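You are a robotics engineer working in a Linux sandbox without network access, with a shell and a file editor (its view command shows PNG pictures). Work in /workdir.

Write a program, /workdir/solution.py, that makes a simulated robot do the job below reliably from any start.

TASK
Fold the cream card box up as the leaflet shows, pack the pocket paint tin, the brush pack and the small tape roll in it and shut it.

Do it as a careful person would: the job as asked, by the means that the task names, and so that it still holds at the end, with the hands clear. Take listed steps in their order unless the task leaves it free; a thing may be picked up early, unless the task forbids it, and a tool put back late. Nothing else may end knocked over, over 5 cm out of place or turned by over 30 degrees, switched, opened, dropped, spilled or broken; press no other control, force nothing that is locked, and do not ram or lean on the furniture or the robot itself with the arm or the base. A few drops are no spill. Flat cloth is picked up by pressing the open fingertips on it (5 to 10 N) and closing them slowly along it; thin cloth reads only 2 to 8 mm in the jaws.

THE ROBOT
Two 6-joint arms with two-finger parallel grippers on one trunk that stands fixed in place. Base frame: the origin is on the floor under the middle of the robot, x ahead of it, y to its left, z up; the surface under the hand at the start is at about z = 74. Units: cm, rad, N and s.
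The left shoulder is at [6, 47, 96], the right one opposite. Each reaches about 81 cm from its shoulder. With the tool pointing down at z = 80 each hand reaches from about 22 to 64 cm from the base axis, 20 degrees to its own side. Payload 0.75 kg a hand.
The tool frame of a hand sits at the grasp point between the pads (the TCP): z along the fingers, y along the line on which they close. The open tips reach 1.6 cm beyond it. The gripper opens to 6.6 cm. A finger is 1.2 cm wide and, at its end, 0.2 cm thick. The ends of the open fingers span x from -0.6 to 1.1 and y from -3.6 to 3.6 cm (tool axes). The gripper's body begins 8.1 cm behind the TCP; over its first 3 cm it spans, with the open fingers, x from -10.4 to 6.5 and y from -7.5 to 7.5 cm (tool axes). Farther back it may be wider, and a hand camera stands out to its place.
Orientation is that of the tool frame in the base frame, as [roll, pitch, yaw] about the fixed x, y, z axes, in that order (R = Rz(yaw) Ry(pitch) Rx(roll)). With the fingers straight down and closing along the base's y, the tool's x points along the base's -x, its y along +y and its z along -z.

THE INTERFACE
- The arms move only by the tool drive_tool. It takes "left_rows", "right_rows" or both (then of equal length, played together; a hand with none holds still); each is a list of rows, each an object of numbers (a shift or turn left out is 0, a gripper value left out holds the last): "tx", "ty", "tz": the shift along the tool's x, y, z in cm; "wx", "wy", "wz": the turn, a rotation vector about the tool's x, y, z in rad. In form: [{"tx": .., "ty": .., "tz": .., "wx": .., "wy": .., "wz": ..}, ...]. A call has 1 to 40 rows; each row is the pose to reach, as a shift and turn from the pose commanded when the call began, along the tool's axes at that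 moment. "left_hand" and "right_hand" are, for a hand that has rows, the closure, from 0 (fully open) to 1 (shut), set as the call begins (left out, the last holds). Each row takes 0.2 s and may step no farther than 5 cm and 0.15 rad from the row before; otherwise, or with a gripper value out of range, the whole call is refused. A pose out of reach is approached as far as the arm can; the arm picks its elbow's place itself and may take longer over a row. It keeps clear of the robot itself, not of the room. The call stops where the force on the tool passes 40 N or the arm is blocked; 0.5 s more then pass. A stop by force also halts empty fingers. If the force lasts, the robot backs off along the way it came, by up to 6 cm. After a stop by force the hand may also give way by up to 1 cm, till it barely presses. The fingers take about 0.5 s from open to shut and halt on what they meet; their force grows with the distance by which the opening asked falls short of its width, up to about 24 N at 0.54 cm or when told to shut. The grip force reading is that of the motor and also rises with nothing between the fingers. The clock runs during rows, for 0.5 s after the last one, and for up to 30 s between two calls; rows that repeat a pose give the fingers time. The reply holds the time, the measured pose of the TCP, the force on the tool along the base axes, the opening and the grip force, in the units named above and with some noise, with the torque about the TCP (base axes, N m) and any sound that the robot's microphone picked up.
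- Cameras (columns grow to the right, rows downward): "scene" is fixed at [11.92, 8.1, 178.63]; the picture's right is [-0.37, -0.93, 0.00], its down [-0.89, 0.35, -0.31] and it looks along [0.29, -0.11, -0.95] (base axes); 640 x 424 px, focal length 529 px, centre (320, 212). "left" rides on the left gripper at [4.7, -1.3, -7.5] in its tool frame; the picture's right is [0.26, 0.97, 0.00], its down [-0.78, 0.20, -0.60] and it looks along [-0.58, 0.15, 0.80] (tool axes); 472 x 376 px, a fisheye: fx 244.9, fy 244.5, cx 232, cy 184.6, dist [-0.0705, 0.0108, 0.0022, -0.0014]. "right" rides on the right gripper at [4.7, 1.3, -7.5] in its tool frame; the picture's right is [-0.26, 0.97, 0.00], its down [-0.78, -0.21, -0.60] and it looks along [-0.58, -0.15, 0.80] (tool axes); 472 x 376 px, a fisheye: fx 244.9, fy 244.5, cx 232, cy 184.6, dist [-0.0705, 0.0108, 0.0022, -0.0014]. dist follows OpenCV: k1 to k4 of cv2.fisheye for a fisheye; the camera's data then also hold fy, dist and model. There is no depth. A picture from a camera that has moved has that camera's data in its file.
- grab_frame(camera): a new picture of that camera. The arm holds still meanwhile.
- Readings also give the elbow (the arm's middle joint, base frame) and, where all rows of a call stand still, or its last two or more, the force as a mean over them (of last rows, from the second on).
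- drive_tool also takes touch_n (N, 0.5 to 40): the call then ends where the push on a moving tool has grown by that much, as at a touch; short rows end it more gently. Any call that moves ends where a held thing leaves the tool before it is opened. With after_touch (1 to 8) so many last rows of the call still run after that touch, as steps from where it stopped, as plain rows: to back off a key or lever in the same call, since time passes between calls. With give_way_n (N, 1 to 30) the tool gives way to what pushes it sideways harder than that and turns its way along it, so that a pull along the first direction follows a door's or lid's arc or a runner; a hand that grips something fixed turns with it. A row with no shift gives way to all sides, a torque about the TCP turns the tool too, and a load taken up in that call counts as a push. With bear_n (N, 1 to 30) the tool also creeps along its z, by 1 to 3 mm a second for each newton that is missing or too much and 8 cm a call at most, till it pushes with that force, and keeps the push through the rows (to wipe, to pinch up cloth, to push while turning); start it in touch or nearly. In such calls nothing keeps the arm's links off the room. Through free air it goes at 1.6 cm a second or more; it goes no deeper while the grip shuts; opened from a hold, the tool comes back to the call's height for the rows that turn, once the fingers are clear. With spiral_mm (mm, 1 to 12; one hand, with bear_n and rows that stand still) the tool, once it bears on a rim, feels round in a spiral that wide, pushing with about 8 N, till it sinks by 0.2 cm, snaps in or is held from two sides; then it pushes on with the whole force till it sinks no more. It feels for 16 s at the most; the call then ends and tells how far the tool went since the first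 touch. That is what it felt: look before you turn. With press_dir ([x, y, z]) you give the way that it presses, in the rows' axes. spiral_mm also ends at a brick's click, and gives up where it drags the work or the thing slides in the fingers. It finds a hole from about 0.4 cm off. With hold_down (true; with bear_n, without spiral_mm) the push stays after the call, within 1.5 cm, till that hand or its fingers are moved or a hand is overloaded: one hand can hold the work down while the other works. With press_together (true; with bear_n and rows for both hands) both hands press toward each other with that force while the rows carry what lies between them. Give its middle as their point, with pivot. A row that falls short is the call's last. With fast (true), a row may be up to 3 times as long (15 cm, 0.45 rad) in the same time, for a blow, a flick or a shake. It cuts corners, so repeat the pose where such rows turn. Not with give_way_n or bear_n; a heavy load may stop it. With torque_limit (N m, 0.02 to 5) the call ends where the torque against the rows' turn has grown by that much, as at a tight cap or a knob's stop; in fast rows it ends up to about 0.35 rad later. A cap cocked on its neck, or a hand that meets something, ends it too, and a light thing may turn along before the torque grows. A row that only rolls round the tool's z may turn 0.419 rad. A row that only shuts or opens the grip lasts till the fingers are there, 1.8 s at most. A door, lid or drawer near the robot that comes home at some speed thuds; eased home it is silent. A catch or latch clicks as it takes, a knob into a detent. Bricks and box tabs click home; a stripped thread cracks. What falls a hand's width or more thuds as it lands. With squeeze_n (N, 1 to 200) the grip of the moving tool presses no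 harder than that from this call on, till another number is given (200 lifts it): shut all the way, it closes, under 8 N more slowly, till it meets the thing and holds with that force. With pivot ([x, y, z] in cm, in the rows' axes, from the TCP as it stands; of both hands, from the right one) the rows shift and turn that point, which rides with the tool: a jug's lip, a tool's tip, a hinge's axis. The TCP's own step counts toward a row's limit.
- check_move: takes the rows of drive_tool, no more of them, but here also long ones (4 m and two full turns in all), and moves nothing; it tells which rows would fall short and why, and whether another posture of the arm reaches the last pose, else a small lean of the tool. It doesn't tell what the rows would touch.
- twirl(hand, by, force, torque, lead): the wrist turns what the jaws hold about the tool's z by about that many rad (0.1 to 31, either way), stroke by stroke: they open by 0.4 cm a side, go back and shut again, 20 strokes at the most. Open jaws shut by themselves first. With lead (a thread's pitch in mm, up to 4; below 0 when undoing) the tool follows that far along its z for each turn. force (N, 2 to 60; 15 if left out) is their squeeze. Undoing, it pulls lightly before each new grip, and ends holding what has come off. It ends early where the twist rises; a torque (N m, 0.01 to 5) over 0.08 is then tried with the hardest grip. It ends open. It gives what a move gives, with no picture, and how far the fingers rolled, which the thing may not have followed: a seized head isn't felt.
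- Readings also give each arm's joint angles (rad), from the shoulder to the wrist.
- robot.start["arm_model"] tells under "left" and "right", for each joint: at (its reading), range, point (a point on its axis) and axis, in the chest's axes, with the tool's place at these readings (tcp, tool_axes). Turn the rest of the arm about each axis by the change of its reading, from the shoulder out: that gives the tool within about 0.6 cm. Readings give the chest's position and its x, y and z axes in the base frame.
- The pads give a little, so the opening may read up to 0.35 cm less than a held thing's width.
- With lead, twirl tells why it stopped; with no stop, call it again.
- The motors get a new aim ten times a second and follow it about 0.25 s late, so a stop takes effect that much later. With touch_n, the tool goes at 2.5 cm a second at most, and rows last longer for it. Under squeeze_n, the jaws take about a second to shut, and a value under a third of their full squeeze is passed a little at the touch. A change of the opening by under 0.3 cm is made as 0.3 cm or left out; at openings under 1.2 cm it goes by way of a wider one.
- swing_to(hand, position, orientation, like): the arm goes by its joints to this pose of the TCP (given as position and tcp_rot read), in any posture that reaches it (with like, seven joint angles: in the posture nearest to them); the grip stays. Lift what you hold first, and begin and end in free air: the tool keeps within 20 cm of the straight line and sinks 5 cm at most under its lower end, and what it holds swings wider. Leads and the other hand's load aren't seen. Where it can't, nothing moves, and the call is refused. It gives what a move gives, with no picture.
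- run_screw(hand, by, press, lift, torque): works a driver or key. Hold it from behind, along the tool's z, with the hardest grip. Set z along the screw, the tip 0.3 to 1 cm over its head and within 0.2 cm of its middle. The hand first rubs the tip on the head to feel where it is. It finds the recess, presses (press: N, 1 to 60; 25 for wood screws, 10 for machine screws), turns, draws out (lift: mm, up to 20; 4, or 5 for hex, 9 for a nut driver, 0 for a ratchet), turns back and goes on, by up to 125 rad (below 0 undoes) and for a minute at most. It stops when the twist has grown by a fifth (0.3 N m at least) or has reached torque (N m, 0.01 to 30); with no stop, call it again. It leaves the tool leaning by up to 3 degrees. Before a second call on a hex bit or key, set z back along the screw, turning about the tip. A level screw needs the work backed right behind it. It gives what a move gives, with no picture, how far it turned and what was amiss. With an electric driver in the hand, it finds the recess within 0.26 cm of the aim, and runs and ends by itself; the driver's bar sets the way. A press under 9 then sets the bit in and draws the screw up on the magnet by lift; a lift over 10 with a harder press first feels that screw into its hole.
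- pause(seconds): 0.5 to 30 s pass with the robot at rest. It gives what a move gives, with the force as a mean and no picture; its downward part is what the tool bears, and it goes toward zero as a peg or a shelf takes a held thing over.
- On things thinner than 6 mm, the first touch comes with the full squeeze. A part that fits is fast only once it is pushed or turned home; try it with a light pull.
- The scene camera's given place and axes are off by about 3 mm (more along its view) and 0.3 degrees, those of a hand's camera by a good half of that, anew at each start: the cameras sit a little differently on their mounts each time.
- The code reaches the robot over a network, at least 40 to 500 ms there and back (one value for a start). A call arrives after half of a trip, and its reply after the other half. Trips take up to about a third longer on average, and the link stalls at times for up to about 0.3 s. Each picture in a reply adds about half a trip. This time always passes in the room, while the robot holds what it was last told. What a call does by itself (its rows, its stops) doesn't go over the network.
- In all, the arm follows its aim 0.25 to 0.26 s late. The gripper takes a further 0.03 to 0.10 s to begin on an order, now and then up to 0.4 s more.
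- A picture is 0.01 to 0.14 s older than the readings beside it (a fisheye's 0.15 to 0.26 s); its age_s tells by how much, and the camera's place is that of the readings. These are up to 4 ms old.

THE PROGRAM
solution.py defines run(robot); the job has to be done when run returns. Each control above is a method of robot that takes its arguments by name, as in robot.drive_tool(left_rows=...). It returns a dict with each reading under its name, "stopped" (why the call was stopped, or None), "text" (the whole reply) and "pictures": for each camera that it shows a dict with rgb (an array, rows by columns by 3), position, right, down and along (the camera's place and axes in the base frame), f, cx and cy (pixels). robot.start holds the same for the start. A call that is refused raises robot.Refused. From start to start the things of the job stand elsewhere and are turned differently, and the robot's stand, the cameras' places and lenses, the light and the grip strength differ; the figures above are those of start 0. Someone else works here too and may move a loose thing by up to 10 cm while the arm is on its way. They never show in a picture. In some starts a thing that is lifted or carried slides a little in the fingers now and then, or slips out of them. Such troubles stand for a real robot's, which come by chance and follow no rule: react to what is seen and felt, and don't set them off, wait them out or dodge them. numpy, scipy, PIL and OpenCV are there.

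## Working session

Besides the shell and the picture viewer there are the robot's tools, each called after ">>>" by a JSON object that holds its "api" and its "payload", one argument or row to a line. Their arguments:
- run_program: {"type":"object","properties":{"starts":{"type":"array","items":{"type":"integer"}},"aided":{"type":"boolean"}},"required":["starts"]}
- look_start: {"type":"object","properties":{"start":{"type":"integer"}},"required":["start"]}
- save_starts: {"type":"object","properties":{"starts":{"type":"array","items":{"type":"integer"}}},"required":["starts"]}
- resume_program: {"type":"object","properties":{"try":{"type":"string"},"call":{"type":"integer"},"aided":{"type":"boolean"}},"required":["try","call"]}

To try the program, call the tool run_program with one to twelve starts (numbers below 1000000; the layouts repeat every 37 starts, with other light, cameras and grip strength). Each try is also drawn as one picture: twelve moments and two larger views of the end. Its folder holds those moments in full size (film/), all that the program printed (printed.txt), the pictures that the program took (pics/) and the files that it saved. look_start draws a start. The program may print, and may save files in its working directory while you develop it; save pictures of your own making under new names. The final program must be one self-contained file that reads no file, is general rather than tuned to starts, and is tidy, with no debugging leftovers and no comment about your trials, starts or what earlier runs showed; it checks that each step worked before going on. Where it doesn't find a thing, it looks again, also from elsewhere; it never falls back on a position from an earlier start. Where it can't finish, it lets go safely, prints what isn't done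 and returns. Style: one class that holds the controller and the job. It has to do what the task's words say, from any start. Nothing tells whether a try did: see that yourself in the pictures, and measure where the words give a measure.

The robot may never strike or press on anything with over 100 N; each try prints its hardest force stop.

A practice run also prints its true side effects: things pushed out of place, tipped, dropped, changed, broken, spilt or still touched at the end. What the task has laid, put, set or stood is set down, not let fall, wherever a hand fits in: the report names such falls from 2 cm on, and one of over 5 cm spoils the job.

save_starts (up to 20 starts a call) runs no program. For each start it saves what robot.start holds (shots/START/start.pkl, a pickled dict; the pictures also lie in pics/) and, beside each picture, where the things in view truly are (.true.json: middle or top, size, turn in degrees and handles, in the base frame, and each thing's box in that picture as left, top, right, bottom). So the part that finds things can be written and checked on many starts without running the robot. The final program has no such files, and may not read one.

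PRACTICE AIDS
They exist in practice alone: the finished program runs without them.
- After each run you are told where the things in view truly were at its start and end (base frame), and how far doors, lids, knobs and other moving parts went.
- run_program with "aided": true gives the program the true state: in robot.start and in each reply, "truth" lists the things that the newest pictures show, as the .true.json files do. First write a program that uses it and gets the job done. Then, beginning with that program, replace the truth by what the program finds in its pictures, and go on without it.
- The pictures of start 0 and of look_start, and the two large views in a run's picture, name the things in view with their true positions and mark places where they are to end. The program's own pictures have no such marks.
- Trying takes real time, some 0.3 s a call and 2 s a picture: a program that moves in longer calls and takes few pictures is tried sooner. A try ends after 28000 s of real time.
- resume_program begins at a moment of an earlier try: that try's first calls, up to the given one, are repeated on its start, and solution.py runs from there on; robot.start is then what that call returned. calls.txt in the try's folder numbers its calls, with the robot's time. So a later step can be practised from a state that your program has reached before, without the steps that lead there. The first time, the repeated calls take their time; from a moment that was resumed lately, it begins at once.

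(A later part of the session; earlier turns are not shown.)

```bash
cd /workdir/dev; cat p2*
```

```text
class Packer:
    def __init__(self, robot):
        self.robot = robot
        self.last = dict(robot.start)
        self.arm = {}
        for h in HANDS:
            m = robot.start['arm_model'][h]
            used = [i for i, r in enumerate(m['range']) if r[1] > r[0]]
            axes = np.array(m['axis'])[used]
            chest = np.array(robot.start['chest position'])
            self.arm[h] = dict(used=used, at=np.array(m['at'])[used], range=np.array(m['range'])[used],
                               point=np.array(m['point'])[used] + chest, axis=axes / np.linalg.norm(axes, axis=1)[:, None],
                               tcp=np.array(m['tcp']) + chest, R=Rotation.from_matrix(np.array(m['tool_axes']).T).as_matrix())
        self.x = np.zeros(FOLDS.stop)
        self.P = np.diag(np.r_[[.02, .02, .02, .04, .04, .04] * 2, [.15, .15, .25, .004, .004, .004] * 2, .3, .3, .6, [.006] * 3, np.zeros(9 + len(HINGES))] ** 2)
        self.mount = {}
        for h in HANDS:
            (p, R), (eye, axes) = self.read(h), self.given(robot.start['pictures'][h])
            self.mount[h] = R.T @ (eye - p), R.T @ axes
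        self.aim = {h: (self.read(h)[0], upright(V)) for h in HANDS}
        self.bias, self.trims = {h: np.zeros(6) for h in HANDS}, {h: 0 for h in HANDS}
        self.goal = {h: self.tip(h) for h in HANDS}
        self.way = {h: np.zeros(6) for h in HANDS}
        self.push = {h: np.zeros(3) for h in HANDS}
        self.table = 74.
        self.blocks, self.items, self.packed, self.load, self.heard, self.astray, self.norm = [], {}, [], None, '', set(), {}

    # ---- arm model
    def fk(self, h, q):
        a = self.arm[h]; R = np.eye(3); t = np.zeros(3); points = []; axes = []
        for point, axis, dq in zip(a['point'], a['axis'], q - a['at']):
            points.append(R @ point + t); axes.append(R @ axis)
            step = turn(axis, np.degrees(dq)); t = t + R @ (point - step @ point); R = R @ step
        p = R @ a['tcp'] + t
        return p, R @ a['R'], np.vstack([np.cross(axes, p - np.array(points)).T, np.array(axes).T])

    def posture(self, h, p, R):
        """Joint angles for a TCP pose in closed form, and the reach that is left (cm)."""
        a = self.arm[h]; shoulder, elbow, wrist = a['point'][[1, 2, 4]]
        upper, fore = np.linalg.norm(elbow - shoulder), np.linalg.norm(wrist - elbow)
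        def angles(w, R):
            d = w - shoulder; r = min(np.linalg.norm(d), upper + fore - .3)
            waist = np.arctan2(d[1], d[0]); out = heading(np.degrees(waist)); across = np.cross(W, out)
            rise = np.arctan2(d[2], np.hypot(d[0], d[1])) + np.arccos(np.clip((upper**2 + r * r - fore**2) / (2 * upper * r), -1, 1))
            bend = np.arccos(np.clip((r * r - upper**2 - fore**2) / (2 * upper * fore), -1, 1))
            f = out * np.cos(rise - bend) + W * np.sin(rise - bend); pitch = unit(np.cross(f, R[:, 2]))
            return (vec(waist, -rise, bend, np.arctan2(np.cross(across, pitch) @ f, across @ pitch), np.arccos(np.clip(f @ R[:, 2], -1, 1)),
                        np.arctan2(np.cross(pitch, R[:, 1]) @ R[:, 2], pitch @ R[:, 1])), np.array([W, across, across, f, pitch, R[:, 2]]))
        w = p + R @ a['R'].T @ (wrist - a['tcp'])
        home, axes = angles(wrist, a['R'])
        return a['at'] + (angles(w, R)[0] - home) * np.sign((axes * a['axis']).sum(1)), upper + fore - np.linalg.norm(w - shoulder)

    def ik(self, h, p, R):
        q, spare = self.posture(h, p, R)
        for _ in range(2 if spare > .5 else 0):
            p1, R1, J = self.fk(h, q)
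            q = q + np.linalg.solve(J.T @ J + 1e-4 * np.eye(6), J.T @ np.r_[p - p1, log_rot(R @ R1.T)])
        return q

    def read(self, h):
        return np.array(self.last[h + '_position']), Rotation.from_euler('xyz', self.last[h + '_tcp_rot']).as_matrix()

    def joints(self, h): return self.ik(h, *self.read(h)) + self.x[JOINTS[h]]

    def tip(self, h):
        p, R, _ = self.fk(h, self.joints(h))
        return p + R @ TIP, R

    def gap(self, h): return self.last[h + '_finger_gap']

    # ---- motion
    def call(self, name, **args):
        reply = getattr(self.robot, name)(**args)
        self.last.update(reply); self.heard += reply['text'].partition('heard')[2]
        return reply

    @staticmethod
    def between(a, b, n):
        w = log_rot(a[1].T @ b[1])
        return [(a[0] + (b[0] - a[0]) * i / n, a[1] @ exp_rot(w * i / n)) for i in range(1, n + 1)]

    @staticmethod
    def steps(a, b, shift, angle):
        return int(max(np.linalg.norm(b[0] - a[0]) / shift, np.linalg.norm(log_rot(a[1].T @ b[1])) / angle) - 1e-6) + 1

    def lead(self, h, q, way, force):
        """How far the joints' aim has to lie ahead of q for friction, weight and the force that the hand is to exert."""
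        J = self.fk(h, q)[2]; stretch = np.hypot(*J[:2, 0]) / 10 - 5.2
        return way * (PLAY + vec(0, .002, 0, 0, 0, 0) * stretch) + self.bias[h] - vec(0, .005, 0, 0, 0, 0) * stretch + J[:3].T @ force / 100 / STIFFNESS

    def trim(self, h):
        """Learn the joints' standing error from a slow move that ended in free air."""
        q = self.joints(h); self.trims[h] += 1
        error = self.ik(h, *self.aim[h]) + self.x[JOINTS[h]] - q - self.lead(h, q, self.way[h], np.zeros(3))
        self.note('trim', h, np.round(error * 1e3), np.round(self.bias[h] * 1e3))
        self.bias[h] += np.clip(error / min(self.trims[h], 4), -.03 / self.trims[h] - .002, .03 / self.trims[h] + .002)

    def move(self, h, poses, step=3., swing=.12, push=None, rows=1, grip=None, ease=0, **options):
        """Lead the fingertips through poses, allowing for the joints' play and for the push wanted at the end."""
        path = [self.goal[h]]
        for pose in poses:
            if pose is not poses[-1] and self.steps(path[-1], pose, .05, .003) == 1: continue
            path += self.between(path[-1], pose, max(rows, self.steps(path[-1], pose, step, swing)))
        for _ in range(ease): path.insert(-1, self.between(path[-2], path[-1], 2)[0])
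        qs = [self.ik(h, p - R @ TIP, R) for p, R in path]
        if push is None: qs[0] = self.joints(h)
        force = np.zeros(3) if push is None else push
        way, mark, aims = self.way[h].copy(), qs[0].copy(), [self.aim[h]]
        for i, q in enumerate(qs):
            ahead = qs[min(i + 1, len(qs) - 1)]
            moved = np.abs(ahead - mark) > vec(1, 1, 1.5, 3, 3, 5) * 1e-3
            way[moved] = np.sign(ahead - mark)[moved]; mark[moved] = ahead[moved]
            f = self.push[h] + (force - self.push[h]) * i / (len(qs) - 1)
            aim = self.fk(h, q - self.x[JOINTS[h]] + self.lead(h, q, way, f))[:2]
            aims += self.between(aims[-1], aim, self.steps(aims[-1], aim, 4.8, .145))
        self.way[h], self.push[h], self.goal[h] = way, force, path[-1]
        if grip is not None: options[h + '_hand'] = float(np.clip(1 - grip / 6.6, 0, 1))
        for i in range(1, len(aims), 40):
            p0, R0 = self.aim[h]
            table = [dict(zip(('tx', 'ty', 'tz', 'wx', 'wy', 'wz'), map(float, np.r_[R0.T @ (p - p0), log_rot(R0.T @ R)]))) for p, R in aims[i:i + 40]]
            self.aim[h] = aims[i:i + 40][-1]
            reply = self.call('drive_tool', **{h + '_rows': table}, **options); stopped = reply['stopped']
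            if 'out of reach' in reply['text']: self.astray.add(h)
            if stopped:
                self.astray.update(HANDS)
                other = HANDS[h == 'left']; kept = self.goal[other], self.push[other]
                for k in HANDS: self.aim[k], self.goal[k], self.way[k], self.push[k] = self.read(k), self.tip(k), np.zeros(6), np.zeros(3)
                if self.load or 'held thing' not in stopped: raise InterruptedError(stopped)
                self.move(other, [kept[0]], push=kept[1])
                return self.move(h, path[min(np.argmin([self.steps(self.goal[h], pose, .01, .001) for pose in path]) + 1, len(path) - 1):], step, swing, push, **options)
            if 'out of reach' in reply['text'] and np.linalg.norm(self.read(h)[0] - self.aim[h][0]) > 5:
                self.aim[h], self.goal[h] = self.read(h), self.tip(h)
                raise InterruptedError('the arm falls short')

    def go(self, h, p, R=None, **options):
        return self.move(h, [(p, self.goal[h][1] if R is None else R)], **options)

    def shift(self, h, d, **options): return self.go(h, self.goal[h][0] + d, **options)

    def grip(self, h, gap, rows=4, **options):
        push = self.push[h] if self.push[h].any() else None
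        return self.shift(h, 0, grip=gap, rows=rows, push=push, **options)

    def travel(self, h, p, R, height=9., **options):
        """Back out along the fingers to a height over the table, swing across clear of the other hand, and go in along the fingers."""
        p0, R0 = self.goal[h]
        routes = []
        for extra, aside, early in itertools.product((0, 6, 12), (0, 9, 18), (1, .4, 2.5)):
            a, b = (self.reachable(h, self.lifted(x, r, height + extra), r) for x, r in ((p0, R0), (p, R)))
            routes.append((extra + aside * .8 + 2 * (early != 1), lambda a=a, b=b, aside=aside, early=early: self.route(h, a, R0, b, R, aside, early), None))
        other = self.hand_balls(HANDS[h == 'left'])
        score, poses, _ = self.ranked(h, routes, max(self.gap(h), options.get('grip', 0)), enough=1., avoid=other, panels=self.standing())[0]
        if score > 12: self.note('travel', h, round(score))
        self.move(h, poses + [(p, R)], step=4., swing=.14, ease=3, **options)
        if np.linalg.norm(self.tip(h)[0] - p) > 1.2: self.shift(h, 0, rows=2)

    def route(self, h, a, Ra, b, Rb, aside, early):
        qa, qb = self.ik(h, a - Ra @ TIP, Ra), self.ik(h, b - Rb @ TIP, Rb)
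        n = int(max((np.linalg.norm(b - a) + 2 * aside) / 4, np.abs(qb - qa).max() / .2)) + 1
        poses = [(a, Ra)]
        for t in np.arange(1, n) / n:
            R = self.fk(h, qa + (qb - qa) * t**early)[1]
            poses.append((self.reachable(h, a + (b - a) * t + self.toward(h, b) * aside * np.sin(np.pi * t), R), R))
        return poses + [(b, Rb)]

    def park(self, h):
        """Out of the other hand's way, on the hand's own side."""
        s = 1 if h == 'left' else -1
        p = vec(30, np.clip(self.O[1] + 4 + s * 29, -40, 46), self.table + 17)
        if h in self.astray: self.gauge(h)
        if np.linalg.norm(p - self.goal[h][0]) > 3: self.travel(h, p, upright(heading(90 - s * 58)))
        if self.gap(h) < 6: self.grip(h, 6.6, rows=2, squeeze_n=200)

    def gauge(self, h):
        """A stop shifts the commanded pose; the same approach to the same pose as before the first stop tells by how much."""
        s = 1 if h == 'left' else -1
        p, R = vec(30, 4 + s * 30, self.table + 20), upright(heading(90 - s * 58))
        start, turned, _ = self.fk(h, self.ik(h, p - R @ TIP, R) - .07)
        self.travel(h, start + turned @ TIP, turned)
        self.go(h, p, R, rows=5, ease=2); self.wait(.5)
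        (p, R), (aim, axes) = self.read(h), self.aim[h]
        change = np.r_[p - aim, log_rot(R @ axes.T)]; change -= self.norm.setdefault(h, change.copy())
        self.note('gauge', h, change * [1, 1, 1, 57, 57, 57])
        self.aim[h] = aim + change[:3], exp_rot(change[3:]) @ axes
        self.astray.discard(h)

    def reachable(self, h, p, R):
        short = 2.3 - self.posture(h, p - R @ TIP, R)[1]
        return p + max(short, 0) * unit((self.arm[h]['point'][1] - p + 21 * R[:, 2]) * vec(1, 1, 0))

    # ---- room
    def elbow(self, h, wrist):
        shoulder, elbow, end = self.arm[h]['point'][[1, 2, 4]]
        upper, fore, r = np.linalg.norm([elbow - shoulder, end - elbow, wrist - shoulder], axis=1)
        d = (wrist - shoulder) / r; along = min((upper**2 + r * r - fore**2) / (2 * r), upper)
        return shoulder + d * along + unit(W - d * d[2]) * np.sqrt(max(upper**2 - along**2, 0))

    def balls(self, h, p, R, gap):
        """Balls (x, y, z, radius) that fill the fingers, the hand's body and the forearm."""
        b = np.vstack([FINGER + [0, gap / 2, 0, 0], (FINGER + [0, gap / 2, 0, 0]) * [1, -1, 1, 1], BODY])
        wrist = p - 21.6 * R[:, 2]; forearm = wrist + np.outer((.16, .33, .5, .7), self.elbow(h, wrist) - wrist)
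        return np.column_stack([np.vstack([p + (b[:, :3] - TIP) @ R.T, forearm]), np.r_[b[:, 3], [4.2] * 4]])

    def arm_balls(self, h):
        p, R = self.goal[h]; wrist = p - 21.6 * R[:, 2]; elbow = self.elbow(h, wrist)
        return np.column_stack([np.vstack([np.linspace(wrist, elbow, 9), np.linspace(elbow, self.arm[h]['point'][1], 7)]), np.full(16, 5.)])

    def hand_balls(self, h): return self.balls(h, *self.goal[h], self.gap(h))

    def lifted(self, p, R, height=9.): return p + R[:, 2] * max(self.table + height - p[2], 0) / min(R[2, 2], -.6)

    def swept(self, h, poses, gap):
        """The room that a hand takes in poses, and over the first and the last of them."""
        ends = [(self.lifted(p, R), R, *rest) for p, R, *rest in (poses[0], poses[-1])]
        return np.vstack([self.balls(h, *(*pose, gap)[:3]) for pose in poses + ends])

    def margin(self, h, poses, gap, avoid=None, panels=(), items=()):
        """The least room (cm) that the poses leave: to the end of reach, joint stops, furniture, panels and the balls avoid."""
        least = 9.
        low, high = self.arm[h]['range'].T
        before = None
        for p, R, *_ in poses:
            q, spare = self.posture(h, p - R @ TIP, R)
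            least = min(least, spare - 1.2, 10 * (min((q - low).min(), (high - q).min(), q[4] - .25) - .05))
            if before is not None and np.abs(q - before).max() > 2.5: return -9.
            before = q
        if least < -3: return least
        b = np.stack([self.balls(h, *(*pose, gap)[:3]) for pose in poses])
        least = min(least, (b[:, 10:, 2] - b[:, 10:, 3]).min() - self.table, (b[:, [4, 9], 2] - 2.3).min() - self.table + 1)
        b = b.reshape(-1, 4)
        for centre, axes, half in self.blocks + [self.panel_block(n) for n in panels] + [self.item_block(n) for n in items]:
            d = np.abs((b[:, :3] - centre) @ axes) - half
            least = min(least, (np.linalg.norm(np.maximum(d, 0), axis=1) + np.minimum(d.max(1), 0) - b[:, 3]).min() + (.5 if half[2] < .2 else 0))
        if avoid is not None:
            least = min(least, (np.linalg.norm(b[:, None, :3] - avoid[:, :3], axis=2) - b[:, None, 3] - avoid[:, 3]).min())
        return least

    def ranked(self, h, options, gap, keep=1, enough=1.5, **room):
        """options are (cost, poses, tag); gives the best as (cost with a penalty for lack of room, poses, tag)."""
        best = []
        for cost, poses, tag in sorted(options, key=lambda o: o[0]):
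            if len(best) == keep and cost > best[-1][0]: break
            if callable(poses): poses = poses()
            m = self.margin(h, poses, gap, **room)
            best = sorted(best + [(cost + 15 * max(0, enough - m) + 60 * max(0, -m), poses, tag)], key=lambda o: o[0])[:keep]
        return best

    def toward(self, h, p): return unit((self.arm[h]['point'][1] - p) * vec(1, 1, 0))

    def attitudes(self, h, p, leans=(0, 12, 24, 34, 44)):
        """(cost, R) of the ways a shut hand may stand over a point."""
        home = self.toward(h, p)
        for deg in leans:
            for side in (0, 30, -30, 60, -60, 90, -90) if deg else (0,):
                for roll in (0, 45, -45, 90, -90, 135, -135):
                    yield deg * .6 + abs(side) * .06 + abs(roll) * .05, lean(turn(W, side) @ home, deg) @ upright(turn(W, roll - 90) @ home)

    def standing(self, *but): return [n for n in PANELS if n not in but and self.panel_block(n)[0][2] > self.table + .6]

    def team(self, work, gap, spots):
        """work: {hand: options}; spots(tag): (cost, u, v) where the other hand may hold the card down. Gives both hands' parts."""
        best, panels = None, self.standing()
        options = sorted([(*o, h) for h in work for o in self.ranked(h, work[h], gap, keep=6)], key=lambda o: o[0])
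        if options[0][0] > 36: self.relocate(work, gap, options[0][0])
        for cost, poses, tag, h in options:
            if best and cost + 10 > best[0]: break
            other = HANDS[h == 'left']
            holds = [(c + extra, [(self.at(u, v, .3), R)], (u, v)) for extra, u, v in spots(tag) if self.at(u, v)[0] > self.near + 2
                     for c, R in self.attitudes(other, self.at(u, v))]
            c, hold, spot = self.ranked(other, holds, 0, avoid=self.swept(h, poses, gap), panels=panels)[0]
            if not best or cost + c < best[0]: best = cost + c, h, tag, other, hold[0], cost, spot
        self.note('team', best[1], round(best[5]), round(best[0] - best[5]), best[6], 'lean', np.round(self.B.T @ -best[4][1][:, 2], 2))
        return best[1:5]

    def press(self, h, p, force):
        """Lower the shut fingers from just above p until they push on it."""
        R = self.goal[h][1]; p = p + W * (.5 * abs(R[2, 0]) + .2 * abs(R[2, 1]))
        self.go(h, p + W * 2, grip=0, squeeze_n=200, rows=3)
        self.go(h, p + W * .8, step=.6)
        self.go(h, p, step=.3, push=-3 * W)
        self.shift(h, 0, push=-force * W, rows=3)
        if self.tip(h)[0][2] > p[2] + 1: raise InterruptedError('the hand has met something else')

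    def hold(self, h, p, R, force=20):
        """Hold the card down at p, after a look to see that it still lies there."""
        spot = self.B.T @ (p - self.O)
        self.travel(h, p - R[:, 2] * 7.5, R, grip=4)
        self.look(h)
        self.grip(h, 0, rows=1, squeeze_n=200)
        self.press(h, self.at(*spot), force)

    def settle(self, h, d, **options):
        """A slow move through free air that ends at rest."""
        self.shift(h, d, step=.4, ease=2, **options); self.trim(h)

    def let_go(self, h):
        self.shift(h, 1. * W, step=.3)

    def note(self, *a): pass
```

```bash
cd /workdir/dev; cat p3.py
```

```text
    # ---- box model
    @property
    def O(self): return vec(*self.x[PLACE][:2], self.table)

    @property
    def B(self): return turn(W, np.degrees(self.x[PLACE][2]))

    @property
    def angle(self): return dict(zip(HINGES, np.degrees(self.x[FOLDS])))

    def at(self, u, v, w=0.): return self.O + self.B @ vec(u, v, w)

    def doubt(self, where, spread):
        """Forget how part of the estimate hangs together with the rest."""
        index = np.arange(len(self.x))[where]
        self.P[index, :] = 0; self.P[:, index] = 0; self.P[index, index] = np.square(spread)

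    def placed(self, name, angles=None):
        """Rotation and shift that carry a panel from the flat blank to its place in the box frame."""
        parent, hinge, out, _ = PANELS[name]
        if parent is None: return np.eye(3), np.zeros(3)
        angles = angles or self.angle
        R, t = self.placed(parent, angles); own = turn(np.cross(out, W), angles[name]); pivot = vec(*hinge, .15)
        return R @ own, t + R @ (pivot - own @ pivot)

    def panel_block(self, name):
        R, t = self.placed(name); outline = np.array(PANELS[name][3]); lo, hi = outline.min(0), outline.max(0)
        return self.at(*(R @ vec(*(lo + hi) / 2, .15) + t)), self.B @ R, vec(*(hi - lo) / 2, .15)

    def frames(self, angles=None):
        """Every panel's rotation and shift from the flat blank to the base frame."""
        angles, O, B = angles or self.angle, self.O, self.B
        own = [self.placed(n, angles) for n in PANELS]
        return np.array([B @ R for R, _ in own]), np.array([O + B @ t for _, t in own])

    # ---- seeing
    @staticmethod
    def given(picture):
        u, _, v = np.linalg.svd(np.column_stack([picture['right'], picture['down'], picture['along']]))
        return np.array(picture['position'], float), u @ v

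    def view(self, name, picture=None):
        picture = picture or self.call('grab_frame', camera=name)['pictures'][name]
        rgb = np.float32(picture['rgb']) + 4
        view = dict(picture, name=name, pose=self.given(picture), shade=cv2.GaussianBlur(np.log(rgb.mean(2)), (0, 0), .7),
                    warmth=cv2.GaussianBlur(np.log(rgb[..., 0] / rgb[..., 2]), (0, 0), 1.), red=cv2.GaussianBlur(np.log(rgb[..., 0] / rgb[..., 1]), (0, 0), 1.))
        view['black'] = np.percentile(view['shade'], 96) - 1.2
        view['robot'] = np.vstack([self.hand_balls(h)[:10] * [1, 1, 1, 1.15] if h == name else np.vstack([self.hand_balls(h), self.arm_balls(h)]) for h in HANDS])
        if name in HANDS:
            R = view['pose'][1] @ self.mount[name][1].T
            view['q'] = self.ik(name, view['pose'][0] - R @ self.mount[name][0], R)
        return view

    def eye(self, view):
        """Where the camera truly stood, by the present estimate."""
        name, (p, R) = view['name'], view['pose']
        if name in HANDS:
            (p0, R0, _), (p1, R1, _) = self.fk(name, view['q']), self.fk(name, view['q'] + self.x[JOINTS[name]] + self.x[SLACK])
            p, R = p1 + R1 @ R0.T @ (p - p0), R1 @ R0.T @ R
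        seat = self.x[SEAT[name]]
        return p + R @ seat[:3], R @ exp_rot(seat[3:])

    @staticmethod
    def project(view, eye, points):
        d = (points - eye[0]) @ eye[1]
        if view.get('model') == 'fisheye':
            r = np.hypot(d[..., 0], d[..., 1]) + 1e-9; a = np.minimum(np.arctan2(r, d[..., 2]), 1.5)
            scale = a * np.polyval([*view['dist'][::-1], 1], a * a) / r
        else:
            scale = 1 / np.maximum(d[..., 2], 1e-3)
        return d[..., :2] * scale[..., None] * [view['f'], view.get('fy', view['f'])] + [view['cx'], view['cy']]

    @staticmethod
    def sample(image, pixels): return map_coordinates(image, [pixels[..., 1], pixels[..., 0]], order=1, mode='nearest')

    @staticmethod
    def first_hit(frames, origin, points):
        """How far along the rays to points (1 is at the point) the card is first met."""
        nearest = np.full(len(points), np.inf)
        for R, t, (normals, limits) in zip(*frames, HULLS):
            o = R.T @ (origin - t); d = (points - origin) @ R
            s = (.15 - o[2]) / (d[:, 2] + 1e-9)
            hit = (s > 0) & ((o[:2] + d[:, :2] * s[:, None]) @ normals.T < limits).all(1)
            nearest[hit] = np.minimum(nearest, s)[hit]
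        return nearest

    def in_sight(self, view, X):
        """Which of the points X lie within the picture and not behind the robot."""
        eye = self.eye(view); ray = X - eye[0]; depth = np.linalg.norm(ray, axis=1); half = np.array(view['shade'].shape[::-1]) / 2
        centre = view['robot'][:, :3] - eye[0]; along = ray @ centre.T / depth[:, None]; s = np.clip(along, 0, depth[:, None])
        return ((np.abs(self.project(view, eye, X) - half) < half - 6).all(1) & (ray @ eye[1][:, 2] > .55 * depth)
                & (s * s - 2 * s * along + (centre**2).sum(1) > view['robot'][:, 3]**2).all(1))

    def outline(self, view, angles=None, only=None):
        """The card's edges that the view should show: panel, point in the blank, pixel, normal in the picture, and whether it stands clear of other card."""
        eye, frames = self.eye(view), self.frames(angles)
        panel, point, tangent, normal, cut = EDGES if only is None else (e[only[EDGES[0]]] for e in EDGES)
        R = frames[0][panel]; X = np.einsum('nij,nj->ni', R, point) + frames[1][panel]
        ray = X - eye[0]; depth = np.linalg.norm(ray, axis=1)
        across = np.cross(ray, np.einsum('nij,nj->ni', R, tangent)); across /= np.linalg.norm(across, axis=1)[:, None]
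        facing = np.einsum('nij,nj,ni->n', R, normal, across); across *= np.where(facing < 0, -1, 1)[:, None]
        face = .15 * np.sign((R[:, :, 2] * across).sum(1))
        X, point = X + R[:, :, 2] * face[:, None], point + np.outer(face, W)
        pixel = self.project(view, eye, X); along = self.project(view, eye, X + .05 * np.einsum('nij,nj->ni', R, tangent)) - pixel
        n = along[:, ::-1] * [1, -1] / (np.linalg.norm(along, axis=1)[:, None] + 1e-9)
        n *= np.sign(((self.project(view, eye, X + .05 * across) - pixel) * n).sum(1))[:, None]
        beside = self.first_hit(frames, eye[0], X + across * (.25 + depth[:, None] * .008))
        clear = np.isinf(beside) & np.isinf(self.first_hit(frames, eye[0], X + across * .06))
        seen = (self.first_hit(frames, eye[0], X - across * .2) > 1 - 1 / depth) & (clear | cut & (beside > 1 + .8 / depth))
        seen &= self.in_sight(view, X) & (np.linalg.norm(along, axis=1) > .02 * view['f'] / depth)
        seen &= np.minimum(self.sample(view['shade'], pixel - 4 * n), self.sample(view['shade'], pixel + 4 * n)) > view['black']
        return panel[seen], point[seen], pixel[seen], n[seen], clear[seen]

    def contrast(self, view, pixel, n, clear, reach):
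        """The strength of a card's edge at half-pixel steps along the normals."""
        at = pixel[:, None] + np.arange(-reach - 3, reach + 3.1, .5)[None, :, None] * n[:, None]
        shade, warmth = self.sample(view['shade'], at), self.sample(view['warmth'], at)
        step, tint = shade[:, 4:-8] - shade[:, 8:-4], warmth[:, 4:-8] - warmth[:, 8:-4]
        lighter, warmer = shade[:, :-12] - shade[:, 12:], warmth[:, :-12] - warmth[:, 12:]
        against_table = np.hypot(step, 2 * tint) * ((warmer > .08) | (warmer > -.03) & (lighter > .2)) * (lighter < 1.05)
        return np.where(clear[:, None], against_table, np.abs(step) * (np.abs(lighter) < .8))

    def slopes(self, view, panel, point, n):
        """Where points of the card lie along the normals n in the picture, and how that changes with the estimate."""
        eye, (Rs, ts), name = self.eye(view), self.frames(), view['name']
        X = np.einsum('nij,nj->ni', Rs[panel], point) + ts[panel]
        at = (self.project(view, eye, X) * n).sum(1)
        g = np.column_stack([(self.project(view, eye, X + d * 1e-3) * n).sum(1) - at for d in np.eye(3)]) * 1e3
        def spin(centre): return np.cross(X - centre, g)
        J = np.zeros((len(X), len(self.x)))
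        J[:, SEAT[name]] = -np.hstack([g @ eye[1], spin(eye[0]) @ eye[1]])
        if name in HANDS:
            tcp, _, arm = self.fk(name, view['q'] + self.x[JOINTS[name]])
            J[:, JOINTS[name]] = J[:, SLACK] = -np.hstack([g, spin(tcp)]) @ arm
        J[:, PLACE] = np.column_stack([g[:, :2], spin(self.O)[:, 2]])
        for i, (_, hinge, out, _) in enumerate(list(PANELS.values())[1:]):
            J[:, FOLDS.start + i] = spin(Rs[i + 1] @ vec(*hinge, .15) + ts[i + 1]) @ (Rs[i + 1] @ np.cross(out, W)) * CARRIES[panel, i]
        return at, J, np.linalg.norm(g, axis=1)

    def correct(self, prior, J, error, weight):
        """One step of the estimate toward what was measured; gives the covariance after it."""
        H = J.T @ (J * weight[:, None])
        after = np.linalg.solve(np.eye(len(prior)) + self.P @ H, self.P)
        self.x = prior + after @ (J.T @ (weight * error) + H @ (self.x - prior))
        return (after + after.T) / 2

    def align(self, view, prior, reaches):
        """Draw the model's edges onto the picture's; gives the covariance, how many points agree and how many should be seen."""
        after, agree, pixel = self.P, 0, ()
        for reach in reaches:
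            panel, point, pixel, n, clear = self.outline(view)
            if len(pixel) < 8: return self.P, 0, len(pixel)
            strength = self.contrast(view, pixel, n, clear, reach)
            best = np.clip((strength * (1 - .5 * np.linspace(-1, 1, strength.shape[1])**2)).argmax(1), 1, strength.shape[1] - 2)
            a, b, c = (strength[np.arange(len(best)), best + k] for k in (-1, 0, 1))
            found = (b > np.where(clear, .12, .07)) & (b >= a) & (b >= c)
            target = (pixel * n).sum(1) - reach + (best + np.clip((a - c) / (2 * a - 4 * b + 2 * c - 1e-6), -.5, .5)) / 2
            for _ in range(2):
                at, J, scale = self.slopes(view, panel, point, n)
                noise = np.hypot(.7, .06 * scale) * np.where(clear, 1, 2.5)
                after = self.correct(prior, J, target - at, found / noise**2 / (1 + ((target - at) / (.3 * reach))**2)**2)
            agree = (found & (np.abs(target - at) < 1.2) & clear).sum()
        return after, agree, clear.sum()

    def observe(self, view, tries=1):
        """Update the estimate from a picture; false, and no change, if the picture does not bear the model out."""
        self.doubt(SLACK, vec(1.5, 2, 2.5, 4, 5, 4) * 1e-3)
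        prior, results = self.x.copy(), []
        panel, point, _, n, _ = self.outline(view)
        if len(panel) < 8: return False
        J = self.slopes(view, panel, point, n)[1]
        spread = np.sqrt(np.percentile(((J @ self.P) * J).sum(1), 80))
        reaches = [r for r in (26, 18, 12, 8, 5) if r < 3.5 * spread + 2] + [3, 3]
        sizes, modes = np.linalg.eigh(self.P @ J.T @ J @ self.P)
        kicks = [self.P @ J.T @ J @ m for m in modes.T[::-1][:3]]
        kicks = [k * 1.2 * spread / np.sqrt(np.mean((J @ k)**2) + 1e-12) * s for k in kicks for s in (1, -1)]
        for kick in ([0] + kicks)[:tries]:
            self.x = prior + kick
            after, agree, expected = self.align(view, prior, reaches)
            results.append((agree - .3 * expected, agree, expected, self.x, after))
            if agree > .8 * expected and agree > 40: break
        _, agree, expected, x, after = max(results, key=lambda r: r[0])
        good = agree > max(.55 * expected, 20)
        self.note('see', view['name'], agree, expected, len(results), 'spread %.1f' % spread, '' if good else 'REJECTED')
        self.x, self.P = (x, after) if good else (prior, self.P)
        self.x[SLACK] = 0
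        return good

    def plan(self, view, image, height, grid):
        """The picture as a map of the level plane at a height over the table."""
        pixels = np.float32(self.project(view, self.eye(view), np.dstack([*grid, np.full_like(grid[0], self.table + height)])))
        return cv2.remap(image, pixels, None, cv2.INTER_LINEAR, borderMode=cv2.BORDER_REPLICATE)

    def search(self, view, yaws):
        """Find the box anywhere on the table by its outline."""
        cell, half = .4, 90
        grid = np.meshgrid(np.arange(-20, 110, cell), np.arange(-70, 90, cell))
        shade, warmth = (self.plan(view, view[k], .2, grid) for k in ('shade', 'warmth'))
        floor = np.percentile(shade[100:280, 110:220], 90) - 1.
        gx, gy = (cv2.Sobel(np.maximum(shade, floor) + 2 * warmth, cv2.CV_32F, *d) / 8 for d in ((1, 0), (0, 1)))
        size = np.hypot(gx, gy) + .06; gx, gy = (cv2.GaussianBlur(g / size, (0, 0), 1.) for g in (gx, gy))
        eye, best = self.eye(view)[0], (-np.inf,)
        for yaw in yaws:
            self.x[PLACE][2] = np.radians(yaw); shape = np.zeros((2 * half + 1,) * 2, np.uint8)
            for R, t, panel in zip(*self.frames(), PANELS.values()):
                X = np.column_stack([panel[3], np.full(len(panel[3]), .15)]) @ R.T + t
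                X = eye + (X - eye) * ((self.table + .2 - eye[2]) / (X[:, 2:] - eye[2]))
                cv2.fillPoly(shape, [np.int32(((X - self.O)[:, :2] / cell + half) * 16)], 255, cv2.LINE_AA, 4)
            score = sum(cv2.filter2D(g, -1, cv2.Sobel(np.float32(shape), cv2.CV_32F, *d)) for g, d in ((gx, (1, 0)), (gy, (0, 1))))
            i = np.unravel_index(score.argmax(), score.shape)
            if score[i] > best[0]: best = score[i], grid[0][i], grid[1][i], np.radians(yaw)
        self.x[PLACE] = best[1:]; self.doubt(PLACE, (.6, .6, .03))
        return self.observe(view, 7)

    def finger_corner(self, view, pixel):
        x, y = np.round(pixel).astype(int) - 16
        patch = cv2.resize(np.float32(view['rgb'][y:y + 32, x:x + 32]).mean(2), None, fx=4, fy=4, interpolation=cv2.INTER_CUBIC)
        dark, light = np.percentile(patch[-12:], 15), np.percentile(patch[:12], 10)
        labels = cv2.connectedComponents(np.uint8(patch < dark + min(light - dark, 90) / 2))[1]
        rows, columns = np.nonzero(labels == np.bincount(labels[-1], minlength=2)[1:].argmax() + 1)
        if light < dark + 30 or not len(rows) or rows.min() < 4: return vec(np.nan, np.nan)
        return (vec(columns[rows <= rows.min() + 1].mean(), rows.min()) + .5) / 4 - .5 + [x, y]

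    def seat_camera(self, h, views):
        """Tell how the camera sits on the hand from where it shows the open fingers' corners."""
        p, R = self.mount[h]
        def pixels(seat): return self.project(views[0], (p + R @ seat[:3], R @ exp_rot(seat[3:])), CORNERS)
        seen = np.array([np.ravel([self.finger_corner(v, c) for c in pixels(np.zeros(6))]) for v in views])
        if (np.isfinite(seen).sum(0) < 2).any(): return
        seat, J = self.x[SEAT[h]], np.zeros((4, len(self.x)))
        J[:, SEAT[h]] = np.column_stack([(pixels(seat + d) - pixels(seat)).ravel() * 1e4 for d in np.eye(6) * 1e-4])
        self.P = self.correct(self.x.copy(), J, np.nanmedian(seen, 0) - pixels(seat).ravel(), np.full(4, 1.5))

    def calibrate(self, h):
        """Look at the flat blank from several postures, which tells how far the arm's joints are off their readings."""
        views, agreed = [self.view(h, self.robot.start['pictures'][h])], 0
        for u, v, w, roll, tilt, way in ((0, 0, 15, 0, 0, 0), (-7, 8, 10, -80, 20, 80), (-7, -9, 9, 0, 25, 0), (7, -6, 9, 90, 25, -50), (7, 9, 8, 0, 30, 40),
                                         (0, 6, 7, -80, 5, 0), (-6, 0, 8, 100, 20, -90), (0, 16, 12, 45, 10, 0), (-5, -5, 13, -45, 20, 40), (3, 0, 12, 0, 25, 0)):
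            p = self.at(u, v, w); home = self.toward(h, p)
            wanted = lean(turn(W, way) @ home, tilt) @ upright(turn(W, roll - 90) @ home)
            options = [(np.degrees(np.linalg.norm(log_rot(wanted.T @ R))) + d * 3, [(p + home * d, R), (p + home * d - 1.2 * W, R)], None)
                       for _, R in self.attitudes(h, p) for d in (0, 5, 10, 15)]
            self.travel(h, *self.ranked(h, options, 6.6, avoid=self.hand_balls(HANDS[h == 'left']))[0][1][0], grip=6.6)
            self.settle(h, -1.2 * W); self.wait(.5)
            views.append(self.view(h)); agreed += self.observe(views[-1], 7)
            if agreed == 7: break
        self.seat_camera(h, views)
        self.goal[h] = self.tip(h)
        self.gauge(h); self.park(h)
        return agreed >= 4

    def table_map(self, view, xs, ys):
        """The colours (shade, warmth, redness) on a grid over the table, and where the view shows neither robot nor box."""
        X = np.dstack([*np.meshgrid(xs, ys, indexing='ij'), np.full((len(xs), len(ys)), self.table)]).reshape(-1, 3)
        pixel = self.project(view, self.eye(view), X)
        free = self.in_sight(view, X) & np.isinf(self.first_hit(self.frames(), self.eye(view)[0], X))
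        return np.column_stack([self.sample(view[k], pixel) for k in ('shade', 'warmth', 'red')]).reshape(len(xs), -1, 3), free.reshape(len(xs), -1)

    def bare(self, view):
        """The bare table's colour in a view."""
        colour, free = self.table_map(view, np.arange(self.near + 1, self.far - 1), np.arange(self.right + 1, self.right + 55))
        return np.median(colour[free], 0) if free.sum() > 20 else np.full(3, np.nan)

    def measure_table(self, views):
        """Find the table's near and right edges and the foot of the leaflet."""
        xs, ys = np.arange(6, 90, .4), np.arange(-60, 50, .4)
        votes = 0
        for view in views:
            colour, free = self.table_map(view, xs, ys); shade, warmth, _ = np.moveaxis(colour - self.bare(view), 2, 0)
            votes = votes + free * np.isfinite(shade) * np.where((np.abs(warmth) < .11) & (shade > -.65) & (shade < .27), 1., -1.)
        def rise(profile, places, low, high):
            step = np.convolve(profile, np.r_[np.linspace(.5, 1, 9), 0, -np.linspace(1, .5, 9)], 'same')
            return places[np.where((places > low) & (places < high), step, -np.inf).argmax()]
        def rows(low, high): return votes[:, (ys > low) & (ys < high)].sum(1)
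        def columns(low, high): return votes[(xs > low) & (xs < high)].sum(0)
        self.near = rise(rows(self.O[1] - 28, self.O[1] + 5), xs, 14, self.O[0] - 5)
        self.right = rise(columns(self.near + 2, self.near + 32), ys, -52, self.O[1] - 18)
        self.far = rise(-rows(self.right + 20, self.right + 50), xs, self.near + 28, self.near + 55)
        end = rise(-columns(self.far + 1, self.far + 6), ys, self.right + 3, self.right + 30)
        tilt = lean(U, 15)
        self.blocks = [(vec(self.far, end + 25, self.table) + tilt @ vec(4, 0, 16), tilt, vec(4, 25, 18)), (vec(0, 0, self.table), np.eye(3), vec(17.7, 70, 11.3))]
        self.note('table', np.round([self.near, self.right, self.far, end], 1))

    def item_block(self, name):
        x, y, yaw = self.items[name]
        return vec(x, y, self.table + SIZES[name][2] / 2), turn(W, yaw), SIZES[name] / 2

    def spot(self, view, name):
        """A thing's pose (x, y, turn), found by its colour and fitted to its silhouette; None if the view doesn't show it well."""
        size, cell, eye = SIZES[name], .12, self.eye(view)[0]
        xs, ys = np.arange(self.near - 4, self.far + 20, cell), np.arange(self.right - 4, self.right + 66, cell)
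        warmth, red = (self.plan(view, view[k], size[2], np.meshgrid(xs, ys)) - b for k, b in zip(('warmth', 'red'), self.bare(view)[1:]))
        mask = {'paint tin': warmth < -.24, 'brush pack': (red > .42) & (warmth < 1.75 * red), 'tape roll': (warmth - red > .34) & (red < .45 * (warmth - red))}[name]
        mask = cv2.morphologyEx(cv2.morphologyEx(np.uint8(mask), cv2.MORPH_OPEN, np.ones((2, 2))), cv2.MORPH_CLOSE, np.ones((9, 9)))
        ways = np.array([heading(a)[:2] for a in range(0, 360, 10)]).T
        best = .2, None
        for contour in cv2.findContours(mask, cv2.RETR_EXTERNAL, cv2.CHAIN_APPROX_NONE)[0]:
            hull = cv2.convexHull(contour)
            if not .5 < cv2.contourArea(hull) * cell**2 / (size[0] * size[1]) < 2.2: continue
            points = hull[:, 0] * cell + [xs[0], ys[0]]; reach = (points @ ways).max(0)
            rim = np.column_stack([points[(points @ ways).argmax(0)] + .3 * ways.T, np.full(36, self.table + size[2])])
            shown = self.in_sight(view, rim) & (self.first_hit(self.frames(), eye, rim) > 1)
            if shown.sum() < 27: continue
            shrink = (eye[2] - self.table - size[2]) / (eye[2] - self.table)
            def misfit(a):
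                top = footprint(name, a)
                return ((np.vstack([top, eye[:2] + (top - eye[:2]) * shrink]) @ ways).max(0) + a[3] - reach)[shown]
            fit = min((least_squares(misfit, [*points.mean(0), yaw, 0], x_scale=[1, 1, 20, 1]) for yaw in (0, 60, 120)), key=lambda f: f.cost)
            error = np.hypot(fit.fun.std(), fit.x[3] * .4)
            self.note('fit', name, view['name'], np.round(fit.x, 2), round(fit.fun.std(), 2), shown.sum()) if error > .2 else 0
            if error < best[0] and fit.x[0] > self.near - 2 and fit.x[1] > self.right - 2: best = error, fit.x[:3] * [1, 1, name != 'tape roll']
        return best[1]
```

```bash
cd /workdir/dev; cat p4.py
```

```text
    # ---- moving things about
    def slide(self, h, path, force=10):
        """Drag what the fingertip presses on through the points of path."""
        R, z = self.goal[h][1], self.goal[h][0][2]
        way = unit((path[0] - self.goal[h][0]) * vec(1, 1, 0))
        self.shift(h, way * .1, push=(way * .35 - W) * force, rows=2)
        self.move(h, [(vec(*p[:2], z), R) for p in path], step=.7, ease=2, push=(way * .35 - W) * force)
        self.shift(h, 0, push=-force * W, rows=2)

    def presser(self, hands, spots, path, avoid=None):
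        """Hand, point and attitude for pressing on one of spots (cost, u, v) and following path(point)."""
        ways = []
        for h in hands:
            balls = self.hand_balls(HANDS[h == 'left']) if avoid is None else avoid
            options = [(extra + c, [(p, R)], (h, p, R)) for extra, u, v in spots for p in [self.at(u, v, .3)] if min(p[0], path(p)[-1][0]) > self.near + 2
                       for c, R in self.attitudes(h, p)]
            ways += [(cost + 20 * max(0, 1 - self.margin(h, [(x, R) for x in path(p)], 0, balls)), (h, p, R))
                     for cost, _, (_, p, R) in self.ranked(h, options, 0, keep=40, avoid=balls, panels=self.standing())]
        self.note('presser', round(min(w[0] for w in ways)))
        return min(ways, key=lambda w: w[0])[1]

    def turn_box(self):
        """Pin one end of the box with the right hand and swing the other round with the left."""
        yaw = np.degrees(self.x[PLACE][2])
        pins = [(0, 0, -15.5), (4, 0, -10.6)] if self.angle['front'] + abs(self.angle['inner']) < 8 else [(0, 0, 10.6)] if self.packed else [(0, 0, -3), (2, 0, 0)]
        _, pin, R = self.presser(['right'], pins, lambda p: [p])
        def path(p): return [pin + turn(W, -a) @ (p - pin) for a in np.linspace(0, yaw * 1.05 + 2.5 * np.sign(yaw), 6)[1:]]
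        spots = [(0, u, 10.6) for u in (-11, 11) if self.angle['far'] + self.angle['near'] < 5] + [(3, u, 25) for u in (-6, 0, 6)] + [(10, 0, 10.6)] * (pins[0][2] < -10)
        _, p, S = self.presser(['left'], spots, path, self.balls('right', pin, R, 0))
        self.hold('right', pin, R, 4); self.hold('left', p, S, 11)
        self.slide('left', path(self.goal['left'][0]), 11)
        self.let_go('left'); self.let_go('right')

    def drag_box(self, to):
        flat = [(0, 0, 10.6), (3, 0, 16)] + [(0, 0, v) for v in (-3, 2)] * (not self.packed) + [(1, 0, -10.6)] * bool(self.angle['front'] < 5)
        h, p, R = self.presser(HANDS, flat, lambda p: [p + to - self.O])
        self.hold(h, p, R, 8)
        self.slide(h, [self.goal[h][0] + to - self.O], 8)
        self.let_go(h)

    def place_box(self, x, y, slack=1.1):
        """Bring the box to a place on the table, square to its edges."""
        self.place = x, y; to = vec(x, y, self.table)
        def askew(): return abs(np.degrees(self.x[PLACE][2])) > (6 if self.angle['far'] < 5 else 9) * slack**.5
        for _ in range(8):
            if not askew() and np.linalg.norm(to - self.O) < slack: return
            self.step('moving the box into reach', self.turn_box if askew() else lambda: self.drag_box(to))
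        if np.linalg.norm(to - self.O) > 3: raise RuntimeError('moving the box into reach')

    def relocate(self, work, gap, cost):
        """If there is a free place where the work on the box is much better within reach, bring the box there and begin the step anew."""
        room = self.room_map([footprint(n, p) for n, p in self.items.items() if n not in self.packed])
        Rs, ts = self.frames(); rim = (np.einsum('nij,nj->ni', Rs[EDGES[0]], EDGES[1]) + ts[EDGES[0]])[:, :2]
        best = cost - 16, None
        for x, y in itertools.product(np.arange(max(self.near + 7.5, 34), self.far - 15, 2), np.arange(max(self.right + 10, -8), self.right + 43, 2)):
            d = vec(x, y, self.table) - self.O; far = np.linalg.norm(d)
            if far < 1.5 or far > 13 or min(room(rim + d[:2] * t).min() for t in (.3, .6, 1)) < min(1.2, room(rim).min() - .1): continue
            for h in work:
                options = [(c + far, [(p + d, *rest) for p, *rest in poses], None) for c, poses, _ in work[h] if c + far < best[0]
                           and all(p[2] > self.table + 1.2 or p[0] + d[0] - 3.3 * abs(R[0, 1]) > self.near + 1 for p, R, *_ in poses)]
                best = min([best] + [(c, (x, y)) for c, *_ in self.ranked(h, options, gap)], key=lambda b: b[0])
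        self.note('relocate', round(cost), best)
        if best[1]:
            self.place_box(*best[1])
            raise InterruptedError('the box has been brought into reach')

    def box_track(self, places):
        """The outlines that the box's panels cover as it is turned square and dragged through places."""
        pin = self.at(0, -15.5); yaw = np.degrees(self.x[PLACE][2])
        poses = [(pin + turn(W, -a) @ (self.O - pin), yaw - a) for a in np.linspace(0, yaw, 4)]
        for x, y in places: poses += [(p, 0) for p in np.linspace(poses[-1][0], vec(x, y, 0), 8)]
        shapes = [(np.column_stack([p[3], np.zeros(len(p[3]))]) @ R.T + t) for n, p in PANELS.items() for R, t in [self.placed(n)]]
        return [(shape @ turn(W, a).T + p)[:, :2] for p, a in poses for shape in shapes]

    def room_map(self, outlines):
        """A function that tells how far points on the table lie from the outlines."""
        image = np.ones((400, 400), np.uint8)
        for outline in outlines: cv2.fillPoly(image, [np.int32((outline + [0, 55]) * 4 * 16)], 0, shift=4)
        distance = cv2.distanceTransform(image, cv2.DIST_L2, 5) / 4
        return lambda points: self.sample(distance, (points + [0, 55]) * 4)

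    def parking(self, name, items, room, reach, spacing):
        """The nearest pose for a thing, lying along x, that room finds clear and that keeps its distance from the other things."""
        places = np.dstack(np.meshgrid(np.arange(self.near, self.far, .5), np.arange(self.right, self.right + 22, .5))).reshape(-1, 2)
        half = SIZES[name][:2] / 2
        shape = places[:, None] + np.dstack(np.meshgrid(np.linspace(-1, 1, 7), np.linspace(-1, 1, 3))).reshape(-1, 2) * half
        others = self.room_map([footprint(n, p) for n, p in items.items() if n != name])
        fingers = places[:, None] + [[0, half[1] + 1], [0, -half[1] - 1]]
        good = ((room(shape).min(1) > 0) & (others(shape).min(1) > spacing) & (others(fingers).min(1) > 1.8) & (places - half > [self.near + .6, self.right + .6]).all(1)
                & (np.linalg.norm(places - self.arm['right']['point'][1][:2], axis=1) < reach))
        if good.any(): return vec(*min(places[good], key=lambda p: np.linalg.norm(p - items[name][:2]) - min(p[1] - half[1] - self.right, 2)), 0)

    def plan_room(self, xs):
        """Choose where the box is folded, and the new places of the things that lie in the way."""
        plans = []
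        for y in np.arange(min(3, self.right + 37.5), 18):
            pry = [footprint('tape roll', vec(xs[-1], y - 19.5, 0))]
            distance = self.room_map(self.box_track([(x, y) for x in xs]) + pry)
            for order in itertools.permutations(self.items):
                items, moves = dict(self.items), []
                for name in order:
                    outline = footprint(name, items[name])
                    if distance(np.linspace(outline, np.roll(outline, 1, 0), 6)).min() > 1.3: continue
                    items[name] = self.parking(name, items, lambda p: distance(p) - 1.9, 61, 1.3)
                    if items[name] is None: break
                    moves.append((name, items[name]))
                else: plans.append((y * 1.5 + max(y - 7, 0) * 3 + sum(4 + np.linalg.norm((p - self.items[n])[:2]) * .2 for n, p in moves), y, moves))
            if plans and y > min(p[1] for p in plans) + 4: break
        if not plans: raise RuntimeError('there is no room to fold the box')
        return min(plans, key=lambda p: p[0])[1:]

    def look_down(self, x, y, height):
        R = upright(V); self.travel('right', self.reachable('right', vec(x, y, self.table + height), R), R, grip=6.6); self.wait(.5)
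        return self.view('right')

    def find(self, name):
        """Look for a thing, first where it was seen last and then from other places."""
        posts = [(self.near + dx, self.right + dy, 16) for dx, dy in ((6, 9), (22, 8), (34, 4), (12, 22), (26, 20))]
        for i, post in enumerate([None] + posts):
            if post is None and name not in self.items:
                pose = self.spot(self.view('scene'), name)
                if pose is None: continue
                self.items[name] = pose
            x, y, z = post or (*self.items[name][:2] - [7, 0], 12)
            view = self.look_down(max(x, 22), y, z)
            poses = {n: self.spot(view, n) for n in SIZES}
            self.items.update({n: p for n, p in poses.items() if p is not None})
            if poses[name] is not None: return
        raise RuntimeError(f'the {name} is not to be seen')

    def grasps(self, name, to, rise):
        """(cost, poses, tag) of the ways to take a thing and bring it to a pose."""
        pose, round_ = self.items[name], name == 'tape roll'
        for spin, tip, cant in itertools.product(range(0, 360, 30) if round_ else (0, 180), (0, 12, -12, 23, -23, 33, -33), (0, 6, -6)):
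            G = turn(W, spin) @ lean(U, tip) @ lean(V, cant) @ upright(V)
            for change in range(-120, 121, 30) if round_ else (to[2] - pose[2] + 90) % 180 - 90 + vec(0, 180, -180):
                def poses(G=G, change=change):
                    return [(vec(*(pose + (to - pose) * t)[:2], self.table + .5 + .5 * abs(G[2, 0]) + z), turn(W, pose[2] + change * t) @ G)
                            for t, z in ((0, 0), (0, rise), (.33, rise), (.67, rise), (1, rise), (1, .3 * (rise > 4)))]
                yield abs(tip) * .4 + abs(cant) * 1.5 + abs(change) * .02, poses, (G, change)

    def fetch(self, name):
        """Slide a thing that can't be taken where it lies to a better place."""
        h, p = 'right', vec(*self.items[name][:2], self.table + SIZES[name][2])
        room = self.room_map(self.box_track([])[:len(PANELS)] + [footprint(n, x) for n, x in self.items.items() if n != name])
        outline = footprint(name, self.items[name]); outline = np.linspace(outline, np.roll(outline, 1, 0), 5).reshape(-1, 2)
        def merit(d):
            clear = [room(outline + d[:2] * t).min() for t in np.linspace(0, 1, 8)]
            if min(clear) < min(clear[0], 1) - .1 or (outline + d[:2] < [self.near + .6, self.right + .6]).any(): return -np.inf
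            return min(clear[-1], 3.5) * 3 - max(np.linalg.norm((p + d - self.arm[h]['point'][1])[:2]), 55) - np.linalg.norm(d) * .1
        d = max((heading(a) * r for a in range(0, 360, 15) for r in range(2, 17)), key=merit)
        if np.isinf(merit(d)): raise RuntimeError(f'the {name} is hemmed in')
        R = self.best(h, [(c, [(p, R), (p + d, R)], R) for c, R in self.attitudes(h, p)], 0, panels=self.standing())
        self.travel(h, p - 7 * R[:, 2], R, grip=6.6)
        p = vec(*self.confirm(name)[:2], p[2])
        self.grip(h, 0, rows=1, squeeze_n=200)
        self.press(h, p, 7); self.slide(h, [p + d], 7); self.let_go(h)

    def confirm(self, name):
        self.wait(.5)
        pose, known = self.spot(self.view('right'), name), self.items[name]
        if pose is None: raise InterruptedError(f'the {name} is not under the hand')
        pose[2] = known[2] + (pose[2] - known[2] + 90) % 180 - 90
        self.items[name] = pose
        if np.linalg.norm((pose - known) * [1, 1, .1]) > 1.5: raise InterruptedError(f'the {name} has moved')
        return pose

    def carry(self, name, to, rise, then=np.zeros(3)):
        """Take a thing, lift it by rise, lower it at to, slide it on by then and let it go."""
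        h, width = 'right', SIZES[name][1]
        opening = min(width + 1.9, 6.6)
        cost, poses, (G, change) = self.ranked(h, self.grasps(name, to, rise), width + .8, enough=.6, panels=self.standing(), items=set(self.items) - {name})[0]
        self.note('grasp', name, round(cost), np.round(G[:, 2], 2), round(change))
        if cost > 45: return self.fetch(name)
        (p, R), known = poses[0], self.items[name]
        self.travel(h, p - 7.5 * R[:, 2], R, grip=6.6, squeeze_n=200)
        pose = self.confirm(name)
        p, R = vec(*pose[:2], p[2]), turn(W, pose[2] - known[2]) @ R
        self.move(h, [(p - 3 * R[:, 2], R), (p, R)], step=.9, ease=2, grip=opening)
        self.grip(h, 0, rows=10, squeeze_n=8)
        if abs(self.gap(h) - width + .15) > .6: raise InterruptedError(f'the {name} is not in the fingers')
        self.load = name
        self.shift(h, rise * W, step=1.5)
        self.move(h, poses[2:5], step=2., ease=2)
        if self.gap(h) < width - .8: raise InterruptedError(f'the {name} has slipped')
        self.go(h, poses[5][0] + W * .5, step=1., ease=2)
        if then.any(): self.shift(h, then, step=.6, ease=2)
        self.shift(h, -.6 * W, step=.25, push=-1. * W)
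        self.load = None
        self.grip(h, min(width + .7, 6.6), squeeze_n=200)
        self.shift(h, -8 * self.goal[h][1][:, 2], step=1.5)
        self.items[name] = vec(*(to + then)[:2], to[2])

    def make_room(self, xs):
        """Put aside what lies in the box's way; gives the y at which it is to be folded."""
        for _ in range(9):
            y, moves = self.plan_room(xs)
            self.note('room', y, moves)
            if not moves: return y
            try: self.carry(*moves[0], 2.4)
            except InterruptedError as why: self.back_off(why)
            self.find(moves[0][0])
        raise RuntimeError('making room for the box')

    def lies_packed(self, name):
        x, y, yaw = self.items[name]; u, v = ((footprint(name, self.items[name]) - self.O[:2]) @ self.B[:2, :2]).T
        return np.abs(u).max() < 7.2 and v.min() > -6.9 and v.max() < 7.4

    def pack(self, name):
        def put():
            u, v, yaw = BERTHS[name]; short = 2 * (name == 'brush pack')
            self.carry(name, vec(*self.at(u, v - short)[:2], yaw + np.degrees(self.x[PLACE][2])), 6, self.B[:, 1] * short)
        self.find(name)
        self.attempt(f'packing the {name}', lambda: self.lies_packed(name), put, 6, lambda: (self.survey(), self.find(name)))
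        self.packed.append(name)
```

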